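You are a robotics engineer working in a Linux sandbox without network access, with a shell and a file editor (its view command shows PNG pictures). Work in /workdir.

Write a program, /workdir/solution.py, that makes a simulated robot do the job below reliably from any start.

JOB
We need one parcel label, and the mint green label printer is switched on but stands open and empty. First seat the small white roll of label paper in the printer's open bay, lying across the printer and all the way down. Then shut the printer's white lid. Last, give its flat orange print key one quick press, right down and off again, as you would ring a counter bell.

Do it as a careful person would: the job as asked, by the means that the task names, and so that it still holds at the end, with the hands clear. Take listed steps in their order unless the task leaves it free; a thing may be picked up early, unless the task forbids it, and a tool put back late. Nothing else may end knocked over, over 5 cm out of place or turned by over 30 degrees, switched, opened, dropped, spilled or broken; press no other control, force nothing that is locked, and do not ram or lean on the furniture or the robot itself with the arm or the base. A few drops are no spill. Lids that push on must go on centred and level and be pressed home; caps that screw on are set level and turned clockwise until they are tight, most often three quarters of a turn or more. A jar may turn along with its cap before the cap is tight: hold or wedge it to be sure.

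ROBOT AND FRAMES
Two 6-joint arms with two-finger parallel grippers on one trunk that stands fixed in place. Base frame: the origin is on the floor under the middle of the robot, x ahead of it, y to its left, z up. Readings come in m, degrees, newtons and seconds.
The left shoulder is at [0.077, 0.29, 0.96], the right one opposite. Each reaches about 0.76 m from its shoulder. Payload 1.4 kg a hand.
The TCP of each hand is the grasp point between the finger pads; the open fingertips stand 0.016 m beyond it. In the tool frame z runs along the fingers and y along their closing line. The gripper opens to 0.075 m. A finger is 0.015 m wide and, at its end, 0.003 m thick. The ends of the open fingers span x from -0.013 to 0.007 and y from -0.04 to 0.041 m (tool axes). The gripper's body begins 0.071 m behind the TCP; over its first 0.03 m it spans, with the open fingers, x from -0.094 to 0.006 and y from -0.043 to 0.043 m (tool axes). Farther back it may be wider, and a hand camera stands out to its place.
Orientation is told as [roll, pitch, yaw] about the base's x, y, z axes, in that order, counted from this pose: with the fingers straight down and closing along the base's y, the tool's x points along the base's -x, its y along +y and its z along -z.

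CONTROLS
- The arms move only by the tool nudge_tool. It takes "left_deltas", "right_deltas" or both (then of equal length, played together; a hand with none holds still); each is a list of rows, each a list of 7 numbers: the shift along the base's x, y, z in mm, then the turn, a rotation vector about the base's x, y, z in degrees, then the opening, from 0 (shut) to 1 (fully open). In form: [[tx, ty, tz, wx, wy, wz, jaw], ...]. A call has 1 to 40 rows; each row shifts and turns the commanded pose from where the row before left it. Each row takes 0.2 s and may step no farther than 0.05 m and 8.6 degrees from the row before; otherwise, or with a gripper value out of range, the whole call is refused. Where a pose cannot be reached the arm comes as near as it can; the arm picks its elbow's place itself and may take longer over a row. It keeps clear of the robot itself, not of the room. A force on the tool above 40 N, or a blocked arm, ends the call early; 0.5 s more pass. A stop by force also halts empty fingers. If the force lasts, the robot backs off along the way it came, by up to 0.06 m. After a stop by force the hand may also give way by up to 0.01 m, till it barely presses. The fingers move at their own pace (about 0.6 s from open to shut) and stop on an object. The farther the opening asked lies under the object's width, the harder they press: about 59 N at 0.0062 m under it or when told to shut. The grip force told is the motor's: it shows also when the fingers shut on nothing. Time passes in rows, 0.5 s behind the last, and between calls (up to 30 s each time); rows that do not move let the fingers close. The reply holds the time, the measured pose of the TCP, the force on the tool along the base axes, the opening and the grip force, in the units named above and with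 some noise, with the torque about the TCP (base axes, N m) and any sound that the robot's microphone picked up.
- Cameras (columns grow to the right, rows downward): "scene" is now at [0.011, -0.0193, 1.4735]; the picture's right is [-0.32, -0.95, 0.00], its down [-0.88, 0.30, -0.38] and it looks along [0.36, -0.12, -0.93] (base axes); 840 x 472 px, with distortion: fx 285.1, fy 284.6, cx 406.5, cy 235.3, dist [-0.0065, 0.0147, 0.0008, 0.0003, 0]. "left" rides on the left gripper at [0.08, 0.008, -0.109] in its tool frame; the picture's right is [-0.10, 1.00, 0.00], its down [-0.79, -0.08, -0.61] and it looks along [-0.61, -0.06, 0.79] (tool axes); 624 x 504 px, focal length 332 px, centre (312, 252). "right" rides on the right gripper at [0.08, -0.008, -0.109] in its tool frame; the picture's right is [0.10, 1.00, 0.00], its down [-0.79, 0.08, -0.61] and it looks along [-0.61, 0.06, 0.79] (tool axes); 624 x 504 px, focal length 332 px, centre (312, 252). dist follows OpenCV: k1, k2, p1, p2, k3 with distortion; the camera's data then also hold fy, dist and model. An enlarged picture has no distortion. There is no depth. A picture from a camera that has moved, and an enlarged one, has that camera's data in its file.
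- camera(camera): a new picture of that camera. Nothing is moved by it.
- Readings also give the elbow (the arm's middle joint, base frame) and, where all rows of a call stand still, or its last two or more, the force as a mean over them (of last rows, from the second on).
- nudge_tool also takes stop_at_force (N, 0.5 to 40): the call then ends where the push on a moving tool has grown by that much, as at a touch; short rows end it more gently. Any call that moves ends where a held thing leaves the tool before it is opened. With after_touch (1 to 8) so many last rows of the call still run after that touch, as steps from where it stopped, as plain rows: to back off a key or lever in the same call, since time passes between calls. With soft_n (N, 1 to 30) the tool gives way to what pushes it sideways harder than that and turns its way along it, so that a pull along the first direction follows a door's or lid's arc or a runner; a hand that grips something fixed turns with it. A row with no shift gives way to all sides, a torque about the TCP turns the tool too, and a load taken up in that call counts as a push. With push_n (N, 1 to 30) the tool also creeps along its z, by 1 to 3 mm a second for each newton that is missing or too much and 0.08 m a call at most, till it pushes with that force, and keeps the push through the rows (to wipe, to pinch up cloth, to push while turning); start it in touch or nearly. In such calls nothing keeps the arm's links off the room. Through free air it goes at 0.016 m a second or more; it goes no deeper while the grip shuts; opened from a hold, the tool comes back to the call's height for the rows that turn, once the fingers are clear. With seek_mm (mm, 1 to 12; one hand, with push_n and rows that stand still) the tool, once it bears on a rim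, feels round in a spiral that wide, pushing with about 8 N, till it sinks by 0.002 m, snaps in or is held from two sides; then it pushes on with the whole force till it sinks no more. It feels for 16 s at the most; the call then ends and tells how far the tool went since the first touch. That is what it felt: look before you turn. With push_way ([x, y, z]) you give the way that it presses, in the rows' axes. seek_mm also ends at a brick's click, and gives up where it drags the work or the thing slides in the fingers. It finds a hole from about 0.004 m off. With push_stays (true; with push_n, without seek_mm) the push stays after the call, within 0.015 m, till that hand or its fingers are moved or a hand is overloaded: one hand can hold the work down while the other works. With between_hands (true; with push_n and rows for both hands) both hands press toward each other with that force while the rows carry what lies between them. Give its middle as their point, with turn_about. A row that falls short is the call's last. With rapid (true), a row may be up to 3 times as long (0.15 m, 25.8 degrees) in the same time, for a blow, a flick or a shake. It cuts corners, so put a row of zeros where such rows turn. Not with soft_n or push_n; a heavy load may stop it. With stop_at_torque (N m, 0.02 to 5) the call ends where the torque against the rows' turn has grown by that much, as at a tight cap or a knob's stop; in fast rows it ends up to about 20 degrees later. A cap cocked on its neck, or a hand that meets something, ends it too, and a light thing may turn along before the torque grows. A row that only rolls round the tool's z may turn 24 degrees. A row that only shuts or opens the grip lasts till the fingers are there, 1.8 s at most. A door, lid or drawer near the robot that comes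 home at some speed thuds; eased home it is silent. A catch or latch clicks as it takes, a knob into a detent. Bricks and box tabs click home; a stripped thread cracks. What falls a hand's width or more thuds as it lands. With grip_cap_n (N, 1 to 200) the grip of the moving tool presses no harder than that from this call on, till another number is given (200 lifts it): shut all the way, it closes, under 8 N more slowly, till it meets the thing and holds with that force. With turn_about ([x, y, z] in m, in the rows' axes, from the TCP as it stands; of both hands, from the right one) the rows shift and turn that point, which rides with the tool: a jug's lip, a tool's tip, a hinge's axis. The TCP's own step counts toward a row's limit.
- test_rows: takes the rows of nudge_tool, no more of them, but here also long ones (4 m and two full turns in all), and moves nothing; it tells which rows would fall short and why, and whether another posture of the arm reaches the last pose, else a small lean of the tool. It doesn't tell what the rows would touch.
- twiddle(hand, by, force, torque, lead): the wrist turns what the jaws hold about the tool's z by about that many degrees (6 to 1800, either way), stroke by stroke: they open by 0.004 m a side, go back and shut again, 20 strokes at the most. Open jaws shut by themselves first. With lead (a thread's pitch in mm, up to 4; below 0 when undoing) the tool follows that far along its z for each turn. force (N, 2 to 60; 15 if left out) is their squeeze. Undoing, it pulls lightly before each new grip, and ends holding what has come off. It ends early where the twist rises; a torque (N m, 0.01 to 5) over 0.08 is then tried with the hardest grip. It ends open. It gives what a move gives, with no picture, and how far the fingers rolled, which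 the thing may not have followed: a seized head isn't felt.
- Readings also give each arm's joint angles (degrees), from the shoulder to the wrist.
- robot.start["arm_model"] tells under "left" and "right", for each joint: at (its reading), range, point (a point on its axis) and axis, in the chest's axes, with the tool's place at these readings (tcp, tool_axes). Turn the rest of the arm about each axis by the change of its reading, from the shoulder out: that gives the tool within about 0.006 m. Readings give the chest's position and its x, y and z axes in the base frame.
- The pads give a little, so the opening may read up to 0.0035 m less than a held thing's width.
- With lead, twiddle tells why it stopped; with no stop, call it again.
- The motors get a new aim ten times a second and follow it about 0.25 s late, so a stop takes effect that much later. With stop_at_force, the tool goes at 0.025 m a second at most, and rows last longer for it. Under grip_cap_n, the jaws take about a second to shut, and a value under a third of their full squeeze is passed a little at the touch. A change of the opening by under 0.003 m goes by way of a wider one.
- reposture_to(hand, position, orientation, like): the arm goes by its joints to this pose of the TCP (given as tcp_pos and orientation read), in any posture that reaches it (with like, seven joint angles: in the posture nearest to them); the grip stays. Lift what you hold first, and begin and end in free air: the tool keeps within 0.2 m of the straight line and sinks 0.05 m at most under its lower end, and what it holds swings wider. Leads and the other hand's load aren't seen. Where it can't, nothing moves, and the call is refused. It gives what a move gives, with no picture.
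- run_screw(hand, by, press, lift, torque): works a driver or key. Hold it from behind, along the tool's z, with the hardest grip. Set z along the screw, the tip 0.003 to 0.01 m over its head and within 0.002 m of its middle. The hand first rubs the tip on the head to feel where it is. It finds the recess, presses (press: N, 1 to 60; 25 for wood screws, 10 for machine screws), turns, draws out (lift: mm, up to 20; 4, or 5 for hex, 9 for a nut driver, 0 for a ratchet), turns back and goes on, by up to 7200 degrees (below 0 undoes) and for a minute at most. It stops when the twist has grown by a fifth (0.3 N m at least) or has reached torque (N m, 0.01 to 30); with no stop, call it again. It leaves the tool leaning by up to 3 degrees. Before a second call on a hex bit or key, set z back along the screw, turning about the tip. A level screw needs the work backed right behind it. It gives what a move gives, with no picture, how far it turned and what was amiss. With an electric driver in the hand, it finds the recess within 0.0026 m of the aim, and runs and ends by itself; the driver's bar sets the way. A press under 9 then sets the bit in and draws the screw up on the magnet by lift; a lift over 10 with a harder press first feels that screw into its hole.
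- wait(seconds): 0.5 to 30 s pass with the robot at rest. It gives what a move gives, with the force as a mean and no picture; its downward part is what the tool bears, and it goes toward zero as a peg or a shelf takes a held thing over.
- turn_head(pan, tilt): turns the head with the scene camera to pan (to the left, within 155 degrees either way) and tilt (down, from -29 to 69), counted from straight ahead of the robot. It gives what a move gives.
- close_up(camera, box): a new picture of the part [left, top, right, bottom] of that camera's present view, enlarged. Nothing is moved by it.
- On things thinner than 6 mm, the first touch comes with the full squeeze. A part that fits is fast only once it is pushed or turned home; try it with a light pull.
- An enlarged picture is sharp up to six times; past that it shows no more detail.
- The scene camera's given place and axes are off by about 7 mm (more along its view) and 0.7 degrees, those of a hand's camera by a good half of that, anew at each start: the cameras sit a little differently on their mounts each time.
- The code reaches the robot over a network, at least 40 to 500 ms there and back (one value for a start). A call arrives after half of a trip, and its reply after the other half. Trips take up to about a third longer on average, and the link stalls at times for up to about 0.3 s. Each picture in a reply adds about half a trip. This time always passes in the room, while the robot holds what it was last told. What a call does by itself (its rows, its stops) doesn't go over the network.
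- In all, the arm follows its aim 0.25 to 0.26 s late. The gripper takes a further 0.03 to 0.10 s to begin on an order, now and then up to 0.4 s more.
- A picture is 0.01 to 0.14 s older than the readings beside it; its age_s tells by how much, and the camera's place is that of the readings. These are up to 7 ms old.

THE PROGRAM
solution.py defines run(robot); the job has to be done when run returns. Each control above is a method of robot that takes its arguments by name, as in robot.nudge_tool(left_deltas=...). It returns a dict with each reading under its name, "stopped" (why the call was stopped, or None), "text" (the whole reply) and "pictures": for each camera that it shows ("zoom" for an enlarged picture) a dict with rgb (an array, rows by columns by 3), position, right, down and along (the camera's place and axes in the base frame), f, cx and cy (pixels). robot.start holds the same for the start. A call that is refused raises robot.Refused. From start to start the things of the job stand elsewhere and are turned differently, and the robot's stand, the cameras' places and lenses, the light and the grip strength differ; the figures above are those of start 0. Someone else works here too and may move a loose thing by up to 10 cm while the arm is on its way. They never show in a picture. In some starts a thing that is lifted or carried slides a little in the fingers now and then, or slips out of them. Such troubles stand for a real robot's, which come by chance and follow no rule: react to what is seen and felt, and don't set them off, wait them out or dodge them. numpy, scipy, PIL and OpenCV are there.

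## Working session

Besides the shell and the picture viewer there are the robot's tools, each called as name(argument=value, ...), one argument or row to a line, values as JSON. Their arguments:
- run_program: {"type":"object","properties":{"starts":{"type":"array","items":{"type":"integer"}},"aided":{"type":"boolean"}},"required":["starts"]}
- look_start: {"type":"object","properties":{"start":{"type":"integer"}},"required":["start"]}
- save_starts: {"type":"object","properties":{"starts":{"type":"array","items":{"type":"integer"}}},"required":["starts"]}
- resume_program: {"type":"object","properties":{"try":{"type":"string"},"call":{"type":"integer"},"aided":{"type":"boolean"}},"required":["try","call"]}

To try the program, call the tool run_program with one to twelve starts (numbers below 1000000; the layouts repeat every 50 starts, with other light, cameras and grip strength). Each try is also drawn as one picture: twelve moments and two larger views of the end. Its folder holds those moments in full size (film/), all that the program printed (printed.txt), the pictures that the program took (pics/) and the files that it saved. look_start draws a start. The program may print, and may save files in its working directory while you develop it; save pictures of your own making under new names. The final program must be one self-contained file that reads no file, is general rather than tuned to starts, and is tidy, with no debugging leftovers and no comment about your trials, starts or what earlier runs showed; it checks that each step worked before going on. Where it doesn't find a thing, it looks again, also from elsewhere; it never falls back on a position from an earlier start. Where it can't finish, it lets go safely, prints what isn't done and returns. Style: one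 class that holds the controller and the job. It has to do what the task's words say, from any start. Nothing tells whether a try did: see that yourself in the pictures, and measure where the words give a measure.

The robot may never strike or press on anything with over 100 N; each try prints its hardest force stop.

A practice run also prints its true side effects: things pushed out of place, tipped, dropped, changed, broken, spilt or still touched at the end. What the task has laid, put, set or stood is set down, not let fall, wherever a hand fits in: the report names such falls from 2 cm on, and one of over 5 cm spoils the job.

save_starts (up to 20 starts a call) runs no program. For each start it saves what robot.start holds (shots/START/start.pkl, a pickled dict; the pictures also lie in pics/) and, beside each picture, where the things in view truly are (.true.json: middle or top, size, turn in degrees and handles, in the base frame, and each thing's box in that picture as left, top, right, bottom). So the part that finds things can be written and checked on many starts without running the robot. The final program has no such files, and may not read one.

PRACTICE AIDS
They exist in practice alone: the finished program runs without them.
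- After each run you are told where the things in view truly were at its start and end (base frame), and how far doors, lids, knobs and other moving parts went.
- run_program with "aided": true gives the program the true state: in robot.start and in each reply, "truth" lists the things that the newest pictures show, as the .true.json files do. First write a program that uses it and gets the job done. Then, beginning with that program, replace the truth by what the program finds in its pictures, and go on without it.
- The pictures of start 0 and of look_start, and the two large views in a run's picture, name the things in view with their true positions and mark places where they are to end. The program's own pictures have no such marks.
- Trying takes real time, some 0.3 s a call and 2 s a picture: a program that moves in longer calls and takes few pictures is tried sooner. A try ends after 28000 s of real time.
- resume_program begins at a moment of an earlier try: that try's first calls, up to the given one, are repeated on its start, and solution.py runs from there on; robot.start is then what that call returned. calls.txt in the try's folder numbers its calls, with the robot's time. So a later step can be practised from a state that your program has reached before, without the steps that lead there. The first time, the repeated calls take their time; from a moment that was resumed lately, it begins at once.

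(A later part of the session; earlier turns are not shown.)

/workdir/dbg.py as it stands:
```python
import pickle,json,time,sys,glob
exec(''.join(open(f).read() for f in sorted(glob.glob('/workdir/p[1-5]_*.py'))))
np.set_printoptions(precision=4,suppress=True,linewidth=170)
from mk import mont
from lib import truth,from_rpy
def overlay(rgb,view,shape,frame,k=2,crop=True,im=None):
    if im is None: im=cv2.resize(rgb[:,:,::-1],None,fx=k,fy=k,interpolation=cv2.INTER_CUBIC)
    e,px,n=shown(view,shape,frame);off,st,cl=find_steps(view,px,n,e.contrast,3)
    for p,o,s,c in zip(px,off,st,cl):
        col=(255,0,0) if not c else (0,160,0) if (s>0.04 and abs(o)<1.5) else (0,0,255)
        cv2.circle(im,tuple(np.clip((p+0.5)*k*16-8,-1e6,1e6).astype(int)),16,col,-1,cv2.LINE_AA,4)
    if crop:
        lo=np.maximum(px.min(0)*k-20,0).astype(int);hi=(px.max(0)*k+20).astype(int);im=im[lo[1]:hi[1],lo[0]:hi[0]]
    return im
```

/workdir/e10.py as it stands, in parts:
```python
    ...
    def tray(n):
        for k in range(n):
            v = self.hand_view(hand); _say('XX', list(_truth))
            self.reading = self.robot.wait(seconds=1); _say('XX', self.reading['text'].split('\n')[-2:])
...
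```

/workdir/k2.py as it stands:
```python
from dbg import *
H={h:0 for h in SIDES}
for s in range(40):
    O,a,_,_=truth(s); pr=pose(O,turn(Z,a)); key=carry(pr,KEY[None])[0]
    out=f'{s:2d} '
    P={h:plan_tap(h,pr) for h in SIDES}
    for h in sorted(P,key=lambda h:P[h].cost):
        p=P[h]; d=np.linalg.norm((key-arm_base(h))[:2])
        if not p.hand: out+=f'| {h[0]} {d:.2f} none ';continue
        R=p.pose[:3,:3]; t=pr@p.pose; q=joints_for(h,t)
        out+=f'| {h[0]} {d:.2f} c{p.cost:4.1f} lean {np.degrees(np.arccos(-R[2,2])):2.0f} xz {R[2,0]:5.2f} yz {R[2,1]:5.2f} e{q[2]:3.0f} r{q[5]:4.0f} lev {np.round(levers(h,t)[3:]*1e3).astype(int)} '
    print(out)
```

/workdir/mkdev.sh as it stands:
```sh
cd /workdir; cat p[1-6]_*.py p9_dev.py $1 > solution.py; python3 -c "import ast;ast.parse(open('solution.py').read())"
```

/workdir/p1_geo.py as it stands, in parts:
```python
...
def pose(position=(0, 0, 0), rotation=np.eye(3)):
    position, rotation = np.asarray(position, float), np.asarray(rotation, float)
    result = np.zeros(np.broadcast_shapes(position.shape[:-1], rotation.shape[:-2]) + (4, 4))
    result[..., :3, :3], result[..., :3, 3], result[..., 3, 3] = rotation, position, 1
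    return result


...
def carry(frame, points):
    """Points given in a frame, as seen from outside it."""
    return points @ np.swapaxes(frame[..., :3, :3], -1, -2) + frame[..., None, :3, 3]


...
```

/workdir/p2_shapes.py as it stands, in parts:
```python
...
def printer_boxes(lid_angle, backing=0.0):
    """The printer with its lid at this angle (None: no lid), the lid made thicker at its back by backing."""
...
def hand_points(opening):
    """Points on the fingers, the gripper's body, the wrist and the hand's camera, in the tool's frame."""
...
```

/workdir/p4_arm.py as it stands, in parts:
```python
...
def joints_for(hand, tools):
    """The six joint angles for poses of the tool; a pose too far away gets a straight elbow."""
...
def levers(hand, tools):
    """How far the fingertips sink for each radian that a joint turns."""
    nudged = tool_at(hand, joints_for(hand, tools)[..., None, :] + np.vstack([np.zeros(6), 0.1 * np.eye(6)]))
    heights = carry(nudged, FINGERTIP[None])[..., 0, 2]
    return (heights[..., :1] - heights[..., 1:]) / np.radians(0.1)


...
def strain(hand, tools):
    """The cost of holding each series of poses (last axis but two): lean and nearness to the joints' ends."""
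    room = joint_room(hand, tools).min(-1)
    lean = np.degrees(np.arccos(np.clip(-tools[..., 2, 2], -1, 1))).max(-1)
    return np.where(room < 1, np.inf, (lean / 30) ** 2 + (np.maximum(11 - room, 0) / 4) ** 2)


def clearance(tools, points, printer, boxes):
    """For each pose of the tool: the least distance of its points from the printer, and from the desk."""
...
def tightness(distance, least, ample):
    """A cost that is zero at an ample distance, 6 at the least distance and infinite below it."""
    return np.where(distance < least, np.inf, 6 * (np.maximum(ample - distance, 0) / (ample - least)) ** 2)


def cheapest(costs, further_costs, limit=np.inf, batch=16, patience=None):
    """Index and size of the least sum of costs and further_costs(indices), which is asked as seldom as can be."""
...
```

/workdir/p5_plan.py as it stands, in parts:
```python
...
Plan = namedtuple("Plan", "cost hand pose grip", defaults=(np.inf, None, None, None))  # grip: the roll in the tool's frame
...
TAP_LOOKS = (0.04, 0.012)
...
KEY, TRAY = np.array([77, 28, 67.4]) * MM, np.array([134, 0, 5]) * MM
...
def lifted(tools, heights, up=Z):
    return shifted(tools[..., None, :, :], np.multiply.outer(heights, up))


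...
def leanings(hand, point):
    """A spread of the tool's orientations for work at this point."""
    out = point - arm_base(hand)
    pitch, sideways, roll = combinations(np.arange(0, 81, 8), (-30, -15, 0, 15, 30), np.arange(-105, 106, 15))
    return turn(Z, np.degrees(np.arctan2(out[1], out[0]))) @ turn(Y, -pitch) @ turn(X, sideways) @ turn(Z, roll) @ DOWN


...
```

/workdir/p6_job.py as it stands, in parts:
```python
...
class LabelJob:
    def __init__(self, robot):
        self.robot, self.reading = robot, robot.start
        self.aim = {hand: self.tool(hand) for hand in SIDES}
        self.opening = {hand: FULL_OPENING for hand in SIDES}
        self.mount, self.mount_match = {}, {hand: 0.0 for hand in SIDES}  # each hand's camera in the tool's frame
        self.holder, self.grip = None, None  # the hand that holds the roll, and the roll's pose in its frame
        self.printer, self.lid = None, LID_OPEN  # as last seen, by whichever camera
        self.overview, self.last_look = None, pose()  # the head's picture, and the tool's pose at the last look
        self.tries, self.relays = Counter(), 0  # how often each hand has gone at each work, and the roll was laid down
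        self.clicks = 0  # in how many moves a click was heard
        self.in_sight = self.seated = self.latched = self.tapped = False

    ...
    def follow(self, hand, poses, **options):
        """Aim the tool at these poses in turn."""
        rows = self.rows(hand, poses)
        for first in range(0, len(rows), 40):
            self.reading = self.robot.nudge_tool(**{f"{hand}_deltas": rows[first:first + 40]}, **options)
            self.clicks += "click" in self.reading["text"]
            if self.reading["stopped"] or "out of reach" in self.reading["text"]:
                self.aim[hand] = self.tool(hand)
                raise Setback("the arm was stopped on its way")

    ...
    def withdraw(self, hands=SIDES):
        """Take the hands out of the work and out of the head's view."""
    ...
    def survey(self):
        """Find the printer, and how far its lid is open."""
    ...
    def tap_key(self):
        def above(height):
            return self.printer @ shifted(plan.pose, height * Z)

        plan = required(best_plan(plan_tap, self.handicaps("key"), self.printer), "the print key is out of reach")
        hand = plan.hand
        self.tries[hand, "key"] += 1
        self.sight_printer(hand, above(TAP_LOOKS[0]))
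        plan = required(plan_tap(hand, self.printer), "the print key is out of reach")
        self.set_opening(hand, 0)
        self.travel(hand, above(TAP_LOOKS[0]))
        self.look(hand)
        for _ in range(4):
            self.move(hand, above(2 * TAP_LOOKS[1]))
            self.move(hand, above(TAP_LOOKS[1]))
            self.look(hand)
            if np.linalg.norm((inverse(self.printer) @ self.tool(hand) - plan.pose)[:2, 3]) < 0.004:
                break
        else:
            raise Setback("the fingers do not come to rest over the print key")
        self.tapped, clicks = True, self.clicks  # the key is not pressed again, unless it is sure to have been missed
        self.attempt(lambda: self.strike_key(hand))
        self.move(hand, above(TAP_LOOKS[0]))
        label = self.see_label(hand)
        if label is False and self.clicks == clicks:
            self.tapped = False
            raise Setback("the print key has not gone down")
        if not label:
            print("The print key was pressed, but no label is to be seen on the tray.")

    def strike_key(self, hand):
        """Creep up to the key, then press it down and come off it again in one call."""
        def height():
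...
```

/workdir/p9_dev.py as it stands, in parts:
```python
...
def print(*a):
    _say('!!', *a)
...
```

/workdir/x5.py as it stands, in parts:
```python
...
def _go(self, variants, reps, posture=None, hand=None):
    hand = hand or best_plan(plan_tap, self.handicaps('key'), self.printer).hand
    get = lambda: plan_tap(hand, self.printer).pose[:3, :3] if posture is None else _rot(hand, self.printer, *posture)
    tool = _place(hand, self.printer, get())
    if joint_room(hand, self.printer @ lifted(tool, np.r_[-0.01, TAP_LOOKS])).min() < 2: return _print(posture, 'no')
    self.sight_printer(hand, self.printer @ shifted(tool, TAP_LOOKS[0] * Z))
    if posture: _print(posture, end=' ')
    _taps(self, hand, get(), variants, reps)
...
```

```bash
cd /workdir; cat > xb.py <<'EOF'
def _planB(hand, printer, limit=40):
    rotations = printer[:3, :3].T @ leanings(hand, carry(printer, KEY[None])[0])
    points = hand_points(0)
    ends = carry(pose(rotation=rotations), points[points[:, 2] > 0.012])
    weights = np.exp((ends[..., 2:].min(1, keepdims=True) - ends[..., 2:]) / 0.001)
    tools = pose(KEY - (weights * ends).sum(1) / weights.sum(1), rotations)
    elbow = joints_for(hand, printer @ tools)[:, 2]
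    lean = np.degrees(np.arccos(-rotations[:, 2, 2].clip(-1, 1)))
    costs = strain(hand, printer @ lifted(tools, np.r_[-0.01, TAP_LOOKS])) + (np.maximum(lean - 14, 0) / 12) ** 2
    costs += (np.maximum(55 - elbow, 0) / 8) ** 2 + 3 * (np.maximum(0.22 - np.abs(rotations[:, 2, 0]), 0) / 0.22) ** 2
    costs += (np.abs(levers(hand, printer @ tools)[:, 1]) / 0.6) ** 2
    best, cost = cheapest(costs, lambda chosen: tightness(np.minimum(
        *clearance(tools[chosen], points[points[:, 2] < 0], pose(), printer_boxes(0))), 0.004, 0.014), limit)
    return Plan() if best is None else Plan(cost, hand, tools[best])
EOF
sed -e 's/^H=/exec(open("xb.py").read()); plan_tap=_planB\nH=/' k2.py > k4.py; python3 k4.py | cut -c1-75
```

```text
 0 | l 0.57 c 1.9 lean 22 xz -0.17 yz -0.33 e 60 r 105 lev [ 83  -5 -15] | 
 1 | r 0.57 c 1.9 lean 22 xz -0.17 yz  0.33 e 60 r 105 lev [ 83  -5 -15] | 
 2 | l 0.57 c 2.2 lean 22 xz -0.17 yz  0.33 e 55 r-105 lev [83  5 15] | r 0
 3 | l 0.59 c 3.1 lean 24 xz  0.11 yz  0.39 e 64 r-101 lev [111 -47  18] | 
 4 | l 0.49 c 0.8 lean 15 xz  0.25 yz  0.07 e 59 r  95 lev [-8 90  3] | r 0
 5 | r 0.63 c 4.9 lean 32 xz  0.14 yz -0.51 e 60 r-101 lev [142 -44  23] | 
 6 | l 0.56 c 1.9 lean 22 xz -0.17 yz  0.33 e 62 r-105 lev [83  5 15] | r 0
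 7 | r 0.57 c 2.1 lean 22 xz -0.17 yz  0.33 e 56 r 105 lev [ 83  -5 -15] | 
 8 | l 0.35 c 0.5 lean 15 xz  0.25 yz -0.07 e103 r  61 lev [-37  84  -3] | 
 9 | r 0.60 c 3.1 lean 24 xz  0.11 yz  0.39 e 57 r 101 lev [111  46 -18] | 
10 | r 0.51 c 1.0 lean 16 xz -0.24 yz  0.14 e 60 r  27 lev [31 22 -6] | l 0
11 | l 0.63 c 4.9 lean 32 xz  0.14 yz -0.51 e 59 r 101 lev [142  44 -23] | 
12 | r 0.45 c 0.8 lean 15 xz  0.25 yz -0.07 e 65 r -64 lev [-32 -86   3] | 
13 | l 0.54 c 1.7 lean 22 xz  0.31 yz  0.20 e 64 r -95 lev [ 57 -96   9] | 
14 | l 0.41 c 0.7 lean 15 xz  0.25 yz  0.07 e 84 r -63 lev [-34 -86   3] | 
15 | l 0.45 c 0.8 lean 15 xz  0.25 yz -0.07 e 65 r  64 lev [-32  86  -3] | 
16 | l 0.49 c 0.8 lean 15 xz  0.25 yz  0.07 e 59 r  95 lev [-8 90  3] | r 0
17 | l 0.52 c 1.1 lean 17 xz  0.28 yz -0.07 e 59 r  95 lev [25 94 -3] | r 0
18 | l 0.50 c 0.9 lean 15 xz -0.25 yz -0.07 e 58 r 105 lev [12 -5 -3] | r 0
19 | l 0.53 c 1.1 lean 17 xz -0.21 yz -0.20 e 59 r 105 lev [48 -5 -9] | r 0
20 | l 0.44 c 0.7 lean 15 xz  0.25 yz -0.07 e 72 r  64 lev [-32  86  -3] | 
21 | r 0.57 c 1.9 lean 22 xz -0.17 yz  0.33 e 60 r 105 lev [ 83  -5 -15] | 
22 | l 0.59 c 3.0 lean 24 xz  0.11 yz -0.39 e 67 r 101 lev [111  46 -18] | 
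23 | l 0.48 c 0.8 lean 15 xz  0.25 yz -0.07 e 64 r -94 lev [ -8 -90  -3] | 
24 | r 0.52 c 1.1 lean 17 xz  0.28 yz -0.07 e 59 r -95 lev [ 25 -94   3] | 
25 | l 0.51 c 1.0 lean 16 xz -0.24 yz -0.14 e 61 r  27 lev [31 22 -6] | r 0
26 | l 0.61 c 4.3 lean 28 xz -0.12 yz  0.45 e 53 r-105 lev [117   4  21] | 
27 | l 0.39 c 0.6 lean 15 xz  0.25 yz  0.07 e 91 r -62 lev [-35 -85   3] | 
28 | r 0.63 c 4.8 lean 32 xz  0.14 yz -0.51 e 62 r-101 lev [142 -44  23] | 
29 | l 0.56 c 1.8 lean 22 xz  0.31 yz  0.20 e 56 r -95 lev [ 58 -95   9] | 
30 | l 0.50 c 0.9 lean 15 xz -0.25 yz  0.07 e 58 r-105 lev [12  5  3] | r 0
31 | r 0.64 c 4.9 lean 32 xz  0.14 yz -0.51 e 57 r-101 lev [142 -44  23] | 
32 | l 0.42 c 0.7 lean 15 xz  0.25 yz  0.07 e 81 r -63 lev [-33 -86   3] | 
33 | r 0.62 c 4.8 lean 32 xz  0.14 yz  0.51 e 65 r 101 lev [142  44 -23] | 
34 | l 0.57 c 2.0 lean 22 xz -0.17 yz -0.33 e 58 r 105 lev [ 83  -5 -15] | 
35 | l 0.54 c 1.6 lean 17 xz -0.21 yz  0.20 e 54 r-105 lev [48  5  9] | r 0
36 | l 0.50 c 1.0 lean 16 xz -0.24 yz -0.14 e 65 r  27 lev [31 22 -6] | r 0
37 | l 0.51 c 1.0 lean 16 xz -0.24 yz  0.14 e 62 r -27 lev [ 31 -23   6] | 
38 | l 0.50 c 0.9 lean 15 xz -0.25 yz  0.07 e 58 r-105 lev [12  5  3] | r 0
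39 | l 0.53 c 1.2 lean 17 xz -0.21 yz -0.20 e 57 r 105 lev [48 -5 -9] | r 0
```

```bash
cd /workdir; cat xg.py xb.py - > x5.py <<'EOF'
def _experiment(self):
    global plan_tap
    _go(self, {'A': {}}, 21)
    self.withdraw(); self.survey(); plan_tap = _planB
    _go(self, {'B': {}}, 21)
EOF
sh mkdev.sh x5.py
```

```text
(no output)
```

run_program(
  starts=[0,4,8,10,13,14,18,19,21,27,36,38],
  aided=true,
)

```text
start 0: the program ran to its end; ended at 310 s after 252 calls; force stops 0; side effects: none; picture: runs/054_start0/film.png
truly, at the start (base frame, m): thermal label roll middle [0.458, -0.218, 0.766], turned 41.0 degrees; printer roll bay top [0.546, 0.029, 0.762], turned 129.0 degrees; printer roll lid middle [0.505, -0.004, 0.846], turned to 105.0 degrees (shut 0.0, open 105.0); print key middle [0.589, 0.099, 0.813], slid to -0.0 (shut 0.0, open 0.002); printer power switch middle [0.602, 0.058, 0.813], slid to 0.012 (shut 0.0, open 0.012); label printer middle [0.592, 0.065, 0.779], turned 129.0 degrees
truly, at the end (base frame, m): thermal label roll middle [0.458, -0.218, 0.766], turned 41.0 degrees; printer roll bay top [0.546, 0.029, 0.762], turned 129.0 degrees; printer roll lid middle [0.545, 0.028, 0.802], turned to -0.0 degrees (shut 0.0, open 105.0); print key middle [0.589, 0.099, 0.814], slid to -0.0 (shut 0.0, open 0.002); printer power switch middle [0.602, 0.058, 0.813], slid to 0.012 (shut 0.0, open 0.012); label printer middle [0.592, 0.065, 0.779], turned 129.0 degrees; index card middle [0.69, 0.39, 0.751], turned -87.0 degrees; cardboard offcut middle [0.88, -0.01, 0.752], turned -60.0 degrees; block eraser middle [0.92, 0.06, 0.759], turned -70.0 degrees; index card middle [0.81, 0.39, 0.751], turned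 -90.0 degrees; wax warmer switch middle [0.99, 0.196, 0.783], slid to 0.0 (shut 0.0, open 0.012); sealing wax cup middle [1.0, 0.066, 0.759], turned -90.0 degrees
truly, parts that move: printer roll lid turns from 0 (shut) to 105 (open) degrees: 105 at the start, -0 to 105 on the way, -0 at the end; print key slides from 0 (shut) to 2 (open) mm: -0 at the start, -0 to -0 on the way, -0 at the end; printer power switch slides from 0 (shut) to 12 (open) mm: 12 at the start, 12 to 12 on the way, 12 at the end; wax warmer switch slides from 0 (shut) to 12 (open) mm: 0 at the start, 0 to 0 on the way, 0 at the end
l lean 28 xz 0.35 yz 0.31 e 66 lev [536 327  82 -98  14] n21 A:
l lean 20 xz -0.22 yz -0.27 e 42 lev [550 327  75  31 -14] n21 B:33

start 4: the program ran to its end; ended at 362 s after 240 calls; force stops 0; side effects: none; picture: runs/054_start4/film.png
truly, at the start (base frame, m): thermal label roll middle [0.408, -0.094, 0.766], turned 9.0 degrees; printer roll lid middle [0.393, 0.169, 0.846], turned to 105.0 degrees (shut 0.0, open 105.0); print key middle [0.525, 0.158, 0.813], slid to -0.0 (shut 0.0, open 0.002); printer power switch middle [0.499, 0.124, 0.813], slid to 0.012 (shut 0.0, open 0.012); label printer middle [0.499, 0.136, 0.779], turned 73.0 degrees
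truly, at the end (base frame, m): thermal label roll middle [0.408, -0.094, 0.766], turned 9.0 degrees; printer roll bay top [0.443, 0.153, 0.762], turned 73.0 degrees; printer roll lid middle [0.442, 0.154, 0.802], turned to -0.0 degrees (shut 0.0, open 105.0); print key middle [0.525, 0.158, 0.814], slid to -0.0 (shut 0.0, open 0.002); printer power switch middle [0.499, 0.124, 0.813], slid to 0.012 (shut 0.0, open 0.012); label printer middle [0.499, 0.136, 0.779], turned 73.0 degrees; index card middle [0.69, 0.39, 0.751], turned -87.0 degrees; index card middle [0.81, 0.39, 0.751], turned -90.0 degrees; cardboard offcut middle [0.88, -0.01, 0.752], turned -60.0 degrees; block eraser middle [0.92, 0.06, 0.759], turned -70.0 degrees
truly, parts that move: printer roll lid turns from 0 (shut) to 105 (open) degrees: 105 at the start, -0 to 105 on the way, -0 at the end; print key slides from 0 (shut) to 2 (open) mm: -0 at the start, -0 to -0 on the way, -0 at the end; printer power switch slides from 0 (shut) to 12 (open) mm: 12 at the start, 12 to 12 on the way, 12 at the end
l lean 27 xz 0.34 yz 0.29 e 95 lev [458 310  82 -98  15] n21 A:
l lean 14 xz 0.23 yz 0.09 e 54 lev [455 239 -12  90   4] n21 B:

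start 8: the program ran to its end; ended at 348 s after 255 calls; force stops 0; side effects: none; picture: runs/054_start8/film.png
truly, at the start (base frame, m): thermal label roll middle [0.358, -0.039, 0.766], turned -33.0 degrees; printer roll bay top [0.459, 0.142, 0.762], turned -141.0 degrees; printer roll lid middle [0.492, 0.101, 0.846], turned to 105.0 degrees (shut 0.0, open 105.0); print key middle [0.389, 0.185, 0.813], slid to -0.0 (shut 0.0, open 0.002); printer power switch middle [0.43, 0.198, 0.813], slid to 0.012 (shut 0.0, open 0.012); label printer middle [0.422, 0.188, 0.779], turned -141.0 degrees; index card middle [0.64, 0.39, 0.751], turned -87.0 degrees
truly, at the end (base frame, m): thermal label roll middle [0.358, -0.039, 0.766], turned -33.0 degrees; printer roll bay top [0.459, 0.142, 0.762], turned -141.0 degrees; printer roll lid middle [0.46, 0.141, 0.802], turned to -0.0 degrees (shut 0.0, open 105.0); print key middle [0.389, 0.184, 0.814], slid to -0.0 (shut 0.0, open 0.002); printer power switch middle [0.43, 0.198, 0.813], slid to 0.012 (shut 0.0, open 0.012); label printer middle [0.423, 0.188, 0.779], turned -141.0 degrees; index card middle [0.64, 0.39, 0.751], turned -87.0 degrees; index card middle [0.76, 0.39, 0.751], turned -90.0 degrees
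truly, parts that move: printer roll lid turns from 0 (shut) to 105 (open) degrees: 105 at the start, -0 to 105 on the way, -0 at the end; print key slides from 0 (shut) to 2 (open) mm: -0 at the start, -0 to -0 on the way, -0 at the end; printer power switch slides from 0 (shut) to 12 (open) mm: 12 at the start, 12 to 12 on the way, 12 at the end
r lean 29 xz 0.31 yz -0.36 e 53 lev [559 334  84 -98  14] n21 A:2
l lean 12 xz -0.21 yz 0.01 e 101 lev [331 222 -13  -3   1] n21 B:

start 10: the program ran to its end; ended at 310 s after 245 calls; force stops 0; side effects: none; picture: runs/054_start10/film.png
truly, at the start (base frame, m): thermal label roll middle [0.454, -0.162, 0.766], turned 30.0 degrees; printer roll bay top [0.397, -0.005, 0.762], turned 65.0 degrees; printer roll lid middle [0.349, 0.017, 0.846], turned to 105.0 degrees (shut 0.0, open 105.0); print key middle [0.479, -0.013, 0.813], slid to -0.0 (shut 0.0, open 0.002); printer power switch middle [0.448, -0.043, 0.813], slid to 0.012 (shut 0.0, open 0.012); label printer middle [0.45, -0.03, 0.779], turned 65.0 degrees
truly, at the end (base frame, m): thermal label roll middle [0.454, -0.162, 0.766], turned 30.0 degrees; printer roll bay top [0.397, -0.005, 0.762], turned 65.0 degrees; printer roll lid middle [0.396, -0.005, 0.802], turned to -0.0 degrees (shut 0.0, open 105.0); print key middle [0.479, -0.013, 0.814], slid to -0.0 (shut 0.0, open 0.002); printer power switch middle [0.448, -0.043, 0.813], slid to 0.012 (shut 0.0, open 0.012); label printer middle [0.45, -0.031, 0.779], turned 65.0 degrees; index card middle [0.69, 0.34, 0.751], turned -87.0 degrees
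truly, parts that move: printer roll lid turns from 0 (shut) to 105 (open) degrees: 105 at the start, -0 to 105 on the way, -0 at the end; print key slides from 0 (shut) to 2 (open) mm: -0 at the start, -0 to -0 on the way, -0 at the end; printer power switch slides from 0 (shut) to 12 (open) mm: 12 at the start, 12 to 12 on the way, 12 at the end
r lean 29 xz 0.35 yz -0.32 e 89 lev [478 312  82 -98  14] n21 A:222
r lean 16 xz -0.23 yz -0.15 e 53 lev [493 283  30 -23   6] n21 B:

start 13: the program ran to its end; ended at 341 s after 254 calls; force stops 0; side effects: none; picture: runs/054_start13/film.png
truly, at the start (base frame, m): thermal label roll middle [0.601, -0.145, 0.766], turned 99.0 degrees; printer roll bay top [0.624, 0.032, 0.762], turned -145.0 degrees; printer roll lid middle [0.655, -0.012, 0.846], turned to 105.0 degrees (shut 0.0, open 105.0); print key middle [0.557, 0.079, 0.813], slid to -0.0 (shut 0.0, open 0.002); printer power switch middle [0.599, 0.089, 0.813], slid to 0.012 (shut 0.0, open 0.012); label printer middle [0.591, 0.08, 0.779], turned -145.0 degrees
truly, at the end (base frame, m): thermal label roll middle [0.601, -0.145, 0.766], turned 99.0 degrees; printer roll bay top [0.625, 0.031, 0.762], turned -145.0 degrees; printer roll lid middle [0.625, 0.03, 0.802], turned to -0.0 degrees (shut 0.0, open 105.0); print key middle [0.558, 0.079, 0.814], slid to -0.0 (shut 0.0, open 0.002); printer power switch middle [0.599, 0.089, 0.813], slid to 0.012 (shut 0.0, open 0.012); label printer middle [0.591, 0.08, 0.779], turned -145.0 degrees; index card middle [0.74, 0.29, 0.751], turned -87.0 degrees; index card middle [0.86, 0.29, 0.751], turned -90.0 degrees; cardboard offcut middle [0.93, -0.11, 0.752], turned -60.0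 degrees; block eraser middle [0.97, -0.04, 0.759], turned -70.0 degrees
truly, parts that move: printer roll lid turns from 0 (shut) to 105 (open) degrees: 105 at the start, -0 to 105 on the way, -0 at the end; print key slides from 0 (shut) to 2 (open) mm: -0 at the start, -0 to -0 on the way, -0 at the end; printer power switch slides from 0 (shut) to 12 (open) mm: 12 at the start, 12 to 12 on the way, 12 at the end; wax warmer switch slides from 0 (shut) to 12 (open) mm: 0 at the start, 0 to 0 on the way, 0 at the end
l lean 24 xz 0.31 yz 0.27 e 75 lev [516 329  86 -96  15] n21 A:2
l lean 19 xz 0.28 yz 0.16 e 62 lev [514 307  58 -96  10] n21 B:22

start 14: the program ran to its end; ended at 390 s after 250 calls; force stops 0; side effects: none; picture: runs/054_start14/film.png
truly, at the start (base frame, m): thermal label roll middle [0.554, -0.279, 0.766], turned -70.0 degrees; printer roll bay top [0.47, 0.047, 0.762], turned -165.0 degrees; printer roll lid middle [0.484, -0.004, 0.846], turned to 105.0 degrees (shut 0.0, open 105.0); print key middle [0.423, 0.114, 0.813], slid to -0.0 (shut 0.0, open 0.002); printer power switch middle [0.466, 0.11, 0.813], slid to 0.012 (shut 0.0, open 0.012); label printer middle [0.455, 0.104, 0.779], turned -165.0 degrees
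truly, at the end (base frame, m): thermal label roll middle [0.554, -0.279, 0.766], turned -70.0 degrees; printer roll bay top [0.47, 0.047, 0.762], turned -165.0 degrees; printer roll lid middle [0.471, 0.046, 0.802], turned to -0.0 degrees (shut 0.0, open 105.0); print key middle [0.424, 0.114, 0.814], slid to -0.0 (shut 0.0, open 0.002); printer power switch middle [0.466, 0.11, 0.813], slid to 0.012 (shut 0.0, open 0.012); label printer middle [0.455, 0.103, 0.779], turned -165.0 degrees; index card middle [0.69, 0.34, 0.751], turned -87.0 degrees
truly, parts that move: printer roll lid turns from 0 (shut) to 105 (open) degrees: 105 at the start, -0 to 105 on the way, -0 at the end; print key slides from 0 (shut) to 2 (open) mm: -0 at the start, -0 to -0 on the way, -0 at the end; printer power switch slides from 0 (shut) to 12 (open) mm: 12 at the start, 12 to 12 on the way, 12 at the end
r lean 30 xz 0.36 yz -0.35 e 73 lev [520 323  83 -97  14] n21 A:
l lean 15 xz 0.26 yz -0.01 e 82 lev [375 206 -34 -83   3] n21 B:

start 18: the program ran to its end; ended at 400 s after 242 calls; force stops 0; side effects: none; picture: runs/054_start18/film.png
truly, at the start (base frame, m): thermal label roll middle [0.509, -0.171, 0.766], turned 83.0 degrees; printer roll bay top [0.478, 0.083, 0.762], turned -35.0 degrees; printer roll lid middle [0.509, 0.126, 0.846], turned to 105.0 degrees (shut 0.0, open 105.0); print key middle [0.457, 0.004, 0.813], slid to -0.0 (shut 0.0, open 0.002); printer power switch middle [0.433, 0.039, 0.813], slid to 0.012 (shut 0.0, open 0.012); label printer middle [0.445, 0.035, 0.779], turned -35.0 degrees
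truly, at the end (base frame, m): thermal label roll middle [0.509, -0.171, 0.766], turned 83.0 degrees; printer roll bay top [0.478, 0.083, 0.762], turned -35.0 degrees; printer roll lid middle [0.479, 0.084, 0.802], turned to -0.0 degrees (shut 0.0, open 105.0); print key middle [0.457, 0.004, 0.814], slid to -0.0 (shut 0.0, open 0.002); printer power switch middle [0.433, 0.039, 0.813], slid to 0.012 (shut 0.0, open 0.012); label printer middle [0.445, 0.035, 0.779], turned -35.0 degrees; index card middle [0.69, 0.34, 0.751], turned -87.0 degrees
truly, parts that move: printer roll lid turns from 0 (shut) to 105 (open) degrees: 105 at the start, -0 to 105 on the way, -0 at the end; print key slides from 0 (shut) to 2 (open) mm: -0 at the start, -0 to -0 on the way, -0 at the end; printer power switch slides from 0 (shut) to 12 (open) mm: 12 at the start, 12 to 12 on the way, 12 at the end
r lean 26 xz 0.32 yz -0.29 e 89 lev [472 314  81 -99  14] n21 A:
l lean 12 xz -0.2 yz 0.05 e 51 lev [467 255   3   7   2] n21 B:

start 19: the program ran to its end; ended at 315 s after 257 calls; force stops 0; side effects: none; picture: runs/054_start19/film.png
truly, at the start (base frame, m): thermal label roll middle [0.44, -0.199, 0.766], turned -105.0 degrees; printer roll bay top [0.462, 0.102, 0.762], turned 51.0 degrees; printer roll lid middle [0.421, 0.135, 0.846], turned to 105.0 degrees (shut 0.0, open 105.0); print key middle [0.54, 0.076, 0.813], slid to -0.0 (shut 0.0, open 0.002); printer power switch middle [0.503, 0.054, 0.813], slid to 0.012 (shut 0.0, open 0.012); label printer middle [0.508, 0.065, 0.779], turned 51.0 degrees
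truly, at the end (base frame, m): thermal label roll middle [0.44, -0.199, 0.766], turned -105.0 degrees; printer roll bay top [0.462, 0.102, 0.762], turned 51.0 degrees; printer roll lid middle [0.461, 0.103, 0.802], turned to -0.0 degrees (shut 0.0, open 105.0); print key middle [0.54, 0.076, 0.814], slid to -0.0 (shut 0.0, open 0.002); printer power switch middle [0.503, 0.054, 0.813], slid to 0.012 (shut 0.0, open 0.012); label printer middle [0.508, 0.065, 0.779], turned 51.0 degrees; cardboard offcut middle [0.83, -0.01, 0.752], turned -60.0 degrees; index card middle [0.64, 0.39, 0.751], turned -87.0 degrees; block eraser middle [0.87, 0.06, 0.759], turned -70.0 degrees; index card middle [0.76, 0.39, 0.751], turned -90.0 degrees; sealing wax cup middle [0.95, 0.066, 0.759], turned -90.0 degrees; wax warmer switch middle [0.94, 0.196, 0.783], slid to 0.0 (shut 0.0, open 0.012)
truly, parts that move: printer roll lid turns from 0 (shut) to 105 (open) degrees: 105 at the start, -0 to 105 on the way, -0 at the end; print key slides from 0 (shut) to 2 (open) mm: -0 at the start, -0 to -0 on the way, -0 at the end; printer power switch slides from 0 (shut) to 12 (open) mm: 12 at the start, 12 to 12 on the way, 12 at the end; wax warmer switch slides from 0 (shut) to 12 (open) mm: 0 at the start, 0 to 0 on the way, 0 at the end
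l lean 26 xz 0.33 yz 0.28 e 81 lev [496 318  81 -99  14] n21 A:
l lean 15 xz -0.22 yz -0.15 e 48 lev [514 300  48  -6  -9] n21 B:

start 21: the program ran to its end; ended at 400 s after 278 calls; force stops 0; side effects: none; picture: runs/054_start21/film.png
truly, at the start (base frame, m): thermal label roll middle [0.33, -0.219, 0.766], turned 28.0 degrees; printer roll bay top [0.468, -0.02, 0.762], turned 73.0 degrees; printer roll lid middle [0.418, -0.004, 0.846], turned to 105.0 degrees (shut 0.0, open 105.0); print key middle [0.55, -0.016, 0.813], slid to -0.0 (shut 0.0, open 0.002); printer power switch middle [0.524, -0.049, 0.813], slid to 0.012 (shut 0.0, open 0.012); label printer middle [0.524, -0.037, 0.779], turned 73.0 degrees; index card middle [0.64, 0.29, 0.751], turned -87.0 degrees
truly, at the end (base frame, m): thermal label roll middle [0.33, -0.219, 0.766], turned 28.0 degrees; printer roll bay top [0.468, -0.02, 0.762], turned 73.0 degrees; printer roll lid middle [0.467, -0.019, 0.802], turned to -0.0 degrees (shut 0.0, open 105.0); print key middle [0.55, -0.016, 0.814], slid to -0.0 (shut 0.0, open 0.002); printer power switch middle [0.524, -0.05, 0.813], slid to 0.012 (shut 0.0, open 0.012); label printer middle [0.524, -0.037, 0.779], turned 73.0 degrees; cardboard offcut middle [0.83, -0.11, 0.752], turned -60.0 degrees; block eraser middle [0.87, -0.04, 0.759], turned -70.0 degrees; index card middle [0.64, 0.29, 0.751], turned -87.0 degrees; index card middle [0.76, 0.29, 0.751], turned -90.0 degrees; sealing wax cup middle [0.95, -0.034, 0.759], turned -90.0 degrees; wax warmer switch middle [0.94, 0.096, 0.783], slid to 0.0 (shut 0.0, open 0.012)
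truly, parts that move: printer roll lid turns from 0 (shut) to 105 (open) degrees: 105 at the start, -0 to 105 on the way, -0 at the end; print key slides from 0 (shut) to 2 (open) mm: -0 at the start, -0 to -0 on the way, -0 at the end; printer power switch slides from 0 (shut) to 12 (open) mm: 12 at the start, 12 to 12 on the way, 12 at the end; wax warmer switch slides from 0 (shut) to 12 (open) mm: 0 at the start, 0 to 0 on the way, 0 at the end
l lean 29 xz 0.3 yz -0.38 e 57 lev [556 335  86  95 -15] n21 A:
r lean 17 xz 0.11 yz -0.26 e 52 lev [546 328  77 -49  12] n21 B:2

start 27: the program ran to its end; ended at 381 s after 241 calls; force stops 0; side effects: none; picture: runs/054_start27/film.png
truly, at the start (base frame, m): thermal label roll middle [0.41, -0.169, 0.766], turned 17.0 degrees; printer roll bay top [0.518, 0.202, 0.762], turned -120.0 degrees; printer roll lid middle [0.564, 0.175, 0.846], turned to 105.0 degrees (shut 0.0, open 105.0); print key middle [0.437, 0.216, 0.813], slid to -0.0 (shut 0.0, open 0.002); printer power switch middle [0.47, 0.243, 0.813], slid to 0.012 (shut 0.0, open 0.012); label printer middle [0.467, 0.231, 0.779], turned -120.0 degrees
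truly, at the end (base frame, m): thermal label roll middle [0.41, -0.169, 0.766], turned 17.0 degrees; printer roll bay top [0.518, 0.202, 0.762], turned -120.0 degrees; printer roll lid middle [0.519, 0.201, 0.802], turned to -0.0 degrees (shut 0.0, open 105.0); print key middle [0.437, 0.216, 0.814], slid to -0.0 (shut 0.0, open 0.002); printer power switch middle [0.47, 0.244, 0.813], slid to 0.012 (shut 0.0, open 0.012); label printer middle [0.467, 0.231, 0.779], turned -120.0 degrees; index card middle [0.69, 0.39, 0.751], turned -87.0 degrees
truly, parts that move: printer roll lid turns from 0 (shut) to 105 (open) degrees: 105 at the start, -0 to 105 on the way, -0 at the end; print key slides from 0 (shut) to 2 (open) mm: -0 at the start, -0 to -0 on the way, -0 at the end; printer power switch slides from 0 (shut) to 12 (open) mm: 12 at the start, 12 to 12 on the way, 12 at the end; wax warmer switch slides from 0 (shut) to 12 (open) mm: 0 at the start, 0 to 0 on the way, 0 at the end
l lean 27 xz 0.46 yz -0.04 e 84 lev [ 348  173  -62 -121   -1] n21 A:
l lean 12 xz 0.21 yz 0.02 e 89 lev [350 197 -40 -86   2] n21 B:2

start 36: the program ran to its end; ended at 346 s after 249 calls; force stops 0; side effects: none; picture: runs/054_start36/film.png
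truly, at the start (base frame, m): thermal label roll middle [0.443, -0.025, 0.766], turned 56.0 degrees; printer roll bay top [0.519, 0.243, 0.762], turned -5.0 degrees; printer roll lid middle [0.523, 0.296, 0.846], turned to 105.0 degrees (shut 0.0, open 105.0); print key middle [0.54, 0.164, 0.813], slid to -0.0 (shut 0.0, open 0.002); printer power switch middle [0.502, 0.182, 0.813], slid to 0.012 (shut 0.0, open 0.012); label printer middle [0.514, 0.184, 0.779], turned -5.0 degrees
truly, at the end (base frame, m): thermal label roll middle [0.443, -0.025, 0.766], turned 56.0 degrees; printer roll bay top [0.519, 0.243, 0.762], turned -5.0 degrees; printer roll lid middle [0.519, 0.244, 0.802], turned to -0.0 degrees (shut 0.0, open 105.0); print key middle [0.54, 0.164, 0.814], slid to -0.0 (shut 0.0, open 0.002); printer power switch middle [0.501, 0.182, 0.813], slid to 0.012 (shut 0.0, open 0.012); label printer middle [0.514, 0.184, 0.779], turned -5.0 degrees; index card middle [0.69, 0.39, 0.751], turned -87.0 degrees; index card middle [0.81, 0.39, 0.751], turned -90.0 degrees; cardboard offcut middle [0.88, -0.01, 0.752], turned -60.0 degrees; block eraser middle [0.92, 0.06, 0.759], turned -70.0 degrees
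truly, parts that move: printer roll lid turns from 0 (shut) to 105 (open) degrees: 105 at the start, -0 to 105 on the way, -0 at the end; print key slides from 0 (shut) to 2 (open) mm: -0 at the start, -0 to -0 on the way, -0 at the end; printer power switch slides from 0 (shut) to 12 (open) mm: 12 at the start, 12 to 12 on the way, 12 at the end; wax warmer switch slides from 0 (shut) to 12 (open) mm: 0 at the start, 0 to 0 on the way, 0 at the end
l lean 26 xz 0.32 yz -0.3 e 93 lev [467 310  82  99 -15] n21 A:
l lean 15 xz -0.23 yz -0.12 e 60 lev [479 279  28  22  -6] n21 B:2

start 38: the program ran to its end; ended at 315 s after 246 calls; force stops 0; side effects: none; picture: runs/054_start38/film.png
truly, at the start (base frame, m): thermal label roll middle [0.442, -0.085, 0.766], turned -118.0 degrees; printer roll lid middle [0.396, 0.097, 0.846], turned to 105.0 degrees (shut 0.0, open 105.0); print key middle [0.525, 0.13, 0.813], slid to -0.0 (shut 0.0, open 0.002); printer power switch middle [0.511, 0.089, 0.813], slid to 0.012 (shut 0.0, open 0.012); label printer middle [0.507, 0.101, 0.779], turned 92.0 degrees
truly, at the end (base frame, m): thermal label roll middle [0.442, -0.085, 0.766], turned -118.0 degrees; printer roll bay top [0.449, 0.099, 0.762], turned 92.0 degrees; printer roll lid middle [0.448, 0.099, 0.802], turned to -0.0 degrees (shut 0.0, open 105.0); print key middle [0.525, 0.13, 0.814], slid to -0.0 (shut 0.0, open 0.002); printer power switch middle [0.511, 0.089, 0.813], slid to 0.012 (shut 0.0, open 0.012); label printer middle [0.507, 0.101, 0.779], turned 92.0 degrees; index card middle [0.69, 0.29, 0.751], turned -87.0 degrees; index card middle [0.81, 0.29, 0.751], turned -90.0 degrees; cardboard offcut middle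 [0.88, -0.11, 0.752], turned -60.0 degrees; block eraser middle [0.92, -0.04, 0.759], turned -70.0 degrees
truly, parts that move: printer roll lid turns from 0 (shut) to 105 (open) degrees: 105 at the start, -0 to 105 on the way, -0 at the end; print key slides from 0 (shut) to 2 (open) mm: -0 at the start, -0 to -0 on the way, -0 at the end; printer power switch slides from 0 (shut) to 12 (open) mm: 12 at the start, 12 to 12 on the way, 12 at the end
l lean 25 xz 0.33 yz 0.27 e 92 lev [ 463  311   80 -100   14] n21 A:
l lean 13 xz -0.22 yz 0.05 e 59 lev [483 283  31 -13   4] n21 B:2
```

```bash
cd /workdir; python3 - <<'EOF'
s=open('p6_job.py').read()
s=s.replace('''        self.clicks = 0  # in how many moves a click was heard
''','''        self.clicks = 0  # how many clicks have been heard
''')
s=s.replace('''            self.clicks += "click" in self.reading["text"]
''','''            self.clicks += self.reading["text"].count("click")
''')
s=s.replace('''        if not label:
            print("The print key was pressed, but no label is to be seen on the tray.")
''','''        if not label:
            print("The print key was pressed, but no label is to be seen on the tray.")
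        if self.clicks > clicks + 1:
            print("The print key clicked more than once: it may have bounced.")
''')
open('p6_job.py','w').write(s)
EOF
sh mkdev.sh; mkdir -p bak/s7; cp p[1-6]_*.py bak/s7/; cat p1_geo.py p2_shapes.py
```

```text
"""Load a label roll into a label printer, shut its lid and tap its print key.

Lengths are in metres (shape tables in millimetres) and angles in degrees. A pose is a 4 x 4 matrix.
The printer's frame lies on the desk under the middle of the bay, x toward the output tray, z up.
The roll's frame lies in its middle, x along its axis.
"""
from collections import Counter, namedtuple

import cv2
import numpy as np
from scipy.spatial.transform import Rotation

MM = 0.001
X, Y, Z = np.eye(3)
DOWN = np.diag([-1.0, 1.0, -1.0])  # the tool's axes with the fingers straight down


# ---------------------------------------------------------------- geometry

def turn(axis, degrees):
    vectors = np.multiply.outer(degrees, axis)
    return Rotation.from_rotvec(vectors.reshape(-1, 3), degrees=True).as_matrix().reshape(vectors.shape + (3,))


def turn_vector(rotation):
    return Rotation.from_matrix(rotation).as_rotvec(degrees=True)


def pose(position=(0, 0, 0), rotation=np.eye(3)):
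    position, rotation = np.asarray(position, float), np.asarray(rotation, float)
    result = np.zeros(np.broadcast_shapes(position.shape[:-1], rotation.shape[:-2]) + (4, 4))
    result[..., :3, :3], result[..., :3, 3], result[..., 3, 3] = rotation, position, 1
    return result


def inverse(frame):
    return np.linalg.inv(frame)


def carry(frame, points):
    """Points given in a frame, as seen from outside it."""
    return points @ np.swapaxes(frame[..., :3, :3], -1, -2) + frame[..., None, :3, 3]


def shifted(frame, shift):
    return pose(frame[..., :3, 3] + shift, frame[..., :3, :3])


def unit(vectors):
    return vectors / (np.linalg.norm(vectors, axis=-1, keepdims=True) + 1e-12)


def heading(frame):
    return np.degrees(np.arctan2(frame[1, 0], frame[0, 0]))


def gap(a, b):
    """Distance and angle between two poses."""
    return np.linalg.norm(a[:3, 3] - b[:3, 3]), np.linalg.norm(turn_vector(a[:3, :3] @ b[:3, :3].T))


def combinations(*choices):
    return [axis.ravel() for axis in np.meshgrid(*choices, indexing="ij")]


def between(a, b, step=0.03, degrees=7.0):
    """Poses on the straight way from a to b, b included."""
    distance, angle = gap(a, b)
    count = int(np.ceil(max(distance / step, angle / degrees, 1e-6)))
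    share = np.arange(1, count + 1) / count
    spin = turn_vector(b[:3, :3] @ a[:3, :3].T)
    return pose(a[:3, 3] + np.outer(share, b[:3, 3] - a[:3, 3]), turn(spin, share) @ a[:3, :3])


# ---------------------------------------------------------------- shapes

WOOD, MINT, WHITE = (125, 85, 55), (180, 210, 190), (225, 220, 212)
ORANGE, GREY, BLACK = (235, 140, 110), (85, 85, 90), (35, 35, 35)

DESK_HEIGHT = 0.75
ROLL_RADIUS, ROLL_HALF_LENGTH, CORE_RADIUS = 0.016, 0.026, 0.0059
HINGE = np.array([-44, 0, 54]) * MM
LID_OPEN = 105.0

# Boxes as x from, x to, y from, y to, z from, z to, edge radius, colour.
BODY_BOXES = [
    (-43, 107, -50, 50, 1.5, 12, 2, MINT),  # base
    (37, 107, -50, 50, 12, 58, 3, MINT),  # print head
    (-43, 37, 45, 50, 12, 48, 1, MINT),  # walls of the bay
    (-43, 37, -50, -45, 12, 48, 1, MINT),
    (-43, -39, -45, 45, 12, 48, 1, MINT),
    (-28, 28, 29, 33, 12, 36, 1, WHITE),  # guides for the roll's ends
    (-28, 28, -33, -29, 12, 36, 1, WHITE),
    (12, 16, -29, 29, 12, 15, 0.5, WHITE),  # rails on the bay's floor
    (-16, -12, -29, 29, 12, 15, 0.5, WHITE),
    (66, 88, 17, 39, 60, 66.5, 2, ORANGE),  # print key
    (56, 68, -18, -6, 58, 68, 2, GREY),  # power switch
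    (107, 157, -36, 36, 1.5, 5, 0.5, WHITE),  # output tray
    (156, 160, -36, 36, 1.5, 8.5, 1, WHITE),
]
LID_BOXES = [(1.5, 80.5, -50, 50, -5, 0, 1.5, WHITE), (73, 78.5, -15, 15, 0, 16, 1.5, WHITE)]  # plate and tab

# A finger in the tool's frame, y counted from its pad: its outline as the hand's camera sees it,
# and its cross sections as z, x from, x to, thickness.
FINGER_OUTLINE = np.array([
    (-43.8, 1.4, -30), (-34.9, 0.8, -20), (-17.5, -0.3, 0), (-10.4, -0.3, 8), (-4.8, 0, 16), (4.2, 0, 16),
    (7.3, 1.5, 16), (7.9, 4, 0), (7.2, 6.2, -10), (8.4, 8.6, -20), (8.4, 17.1, -40)]) * MM
FINGER_SECTIONS = np.array([
    (-71, -90, 8, 27), (-60, -82, 8, 26), (-40, -52, 8, 17), (-20, -35, 8, 8.6), (0, -17.5, 8, 4), (16, -4.5, 7, 2.5)]) * MM
FINGERTIP = np.array([1.5, 0, 16]) * MM
HAND_CAMERA = np.array([80, 0, -109]) * MM
FULL_OPENING = 0.075

Boxes = namedtuple("Boxes", "frames halves radii colours")


def lid_frame(angle):
    return pose(HINGE, turn(-Y, angle))


def printer_boxes(lid_angle, backing=0.0):
    """The printer with its lid at this angle (None: no lid), the lid made thicker at its back by backing."""
    rows = [(pose(), box) for box in BODY_BOXES]
    if lid_angle is not None:
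        rows += [(lid_frame(lid_angle), box[:5] + (box[5] + backing / MM,) + box[6:]) for box in LID_BOXES]
    spans = np.array([box[:6] for _, box in rows], float).reshape(-1, 3, 2) * MM
    frames = np.array([frame for frame, _ in rows]) @ pose(spans.mean(2))
    return Boxes(frames, np.diff(spans)[..., 0] / 2, np.array([box[6] for _, box in rows]) * MM,
                 np.array([box[7] for _, box in rows], float))


def cast(boxes, eye, rays):
    """For each ray: the distance to the first box that it meets (or inf), that box and the face's normal."""
    axes = boxes.frames[:, :3, :3]
    start = np.einsum("bi,bij->bj", eye - boxes.frames[:, :3, 3], axes)
    way = rays @ axes + 1e-12
    middle, spread = -start[:, None] / way, boxes.halves[:, None] / np.abs(way)
    enter, leave = middle - spread, (middle + spread).min(2)
    reach = enter.max(2)
    reach[(reach > leave) | (reach < 0)] = np.inf
    box, ray = reach.argmin(0), np.arange(len(rays))
    face = enter[box, ray].argmax(1)
    return reach[box, ray], box, -np.sign(way[box, ray, face])[:, None] * axes[box, :, face]


def distance_to(boxes, points):
    """Signed distance of each point from the nearest box."""
    axes = boxes.frames[:, :3, :3].astype(np.float32)
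    local = (points - boxes.frames[:, None, :3, 3]).astype(np.float32) @ axes
    beyond = np.abs(local) - (boxes.halves - boxes.radii[:, None])[:, None].astype(np.float32)
    outside = np.sqrt((np.maximum(beyond, 0) ** 2).sum(2))
    return (outside + np.minimum(beyond.max(2), 0) - boxes.radii[:, None]).min(0)


def solids(boxes, frame):
    """The corners of each box, for a printer at this pose."""
    signs = np.column_stack(combinations(*[(-1, 1)] * 3))
    return carry(frame @ boxes.frames, signs * boxes.halves[:, None])


def shell(low, high, spacing):
    """Points on the faces of a box given in millimetres."""
    ticks = [np.linspace(a, b, int(np.ceil((b - a) / spacing)) + 1) for a, b in zip(low, high)]
    grid = np.stack(np.meshgrid(*ticks), -1).reshape(-1, 3)
    return grid[((grid == low) | (grid == high)).any(1)] * MM


def tube(centre, axis, radius, half_length, rings):
    """Points on a cylinder's mantle."""
    ring = turn(axis, np.arange(0, 360, 22.5)) @ (radius * Y)
    return (centre + ring + np.linspace(-half_length, half_length, rings)[:, None, None] * axis).reshape(-1, 3)


ROLL_POINTS = tube(np.zeros(3), X, ROLL_RADIUS, ROLL_HALF_LENGTH, 5)


def finger_slices(opening, side):
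    """A finger as cross sections of points, from its root to its end."""
    slices = []
    for z in np.r_[-71:-20:8.5, -20:17:4.5] * MM:
        low, high, thickness = (np.interp(z, FINGER_SECTIONS[:, 0], column) for column in FINGER_SECTIONS.T[1:])
        xs = np.linspace(low, high, int((high - low) / 0.01) + 2)
        slices.append(np.array([(x, opening / 2 + thickness, z) for x in xs] + [(x, opening / 2, z) for x in (low, high)])
                      * (1, side, 1))
    return slices


def hand_points(opening):
    """Points on the fingers, the gripper's body, the wrist and the hand's camera, in the tool's frame."""
    fingers = finger_slices(opening, 1) + finger_slices(opening, -1)
    return np.vstack(fingers + [
        shell((-94, -43, -95), (6, 43, -71), 15), shell((62, -26, -140), (108, 26, -92), 25),
        shell((-10, -8, -130), (62, 8, -115), 18), tube(np.array([-44, 0, -130]) * MM, Z, 0.031, 0.025, 3),
        tube(np.array([-44, 0, -220]) * MM, Z, 0.055, 0.05, 4)])


def hand_solids(opening):
    """Convex pieces of the gripper that its own camera sees."""
    solids = [shell((-94, -50, -90), (4, 50, -68), 200)]
    for side in (1, -1):
        slices = finger_slices(opening, side)
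        solids += [np.vstack(pair) for pair in zip(slices, slices[1:])]
    return solids
```

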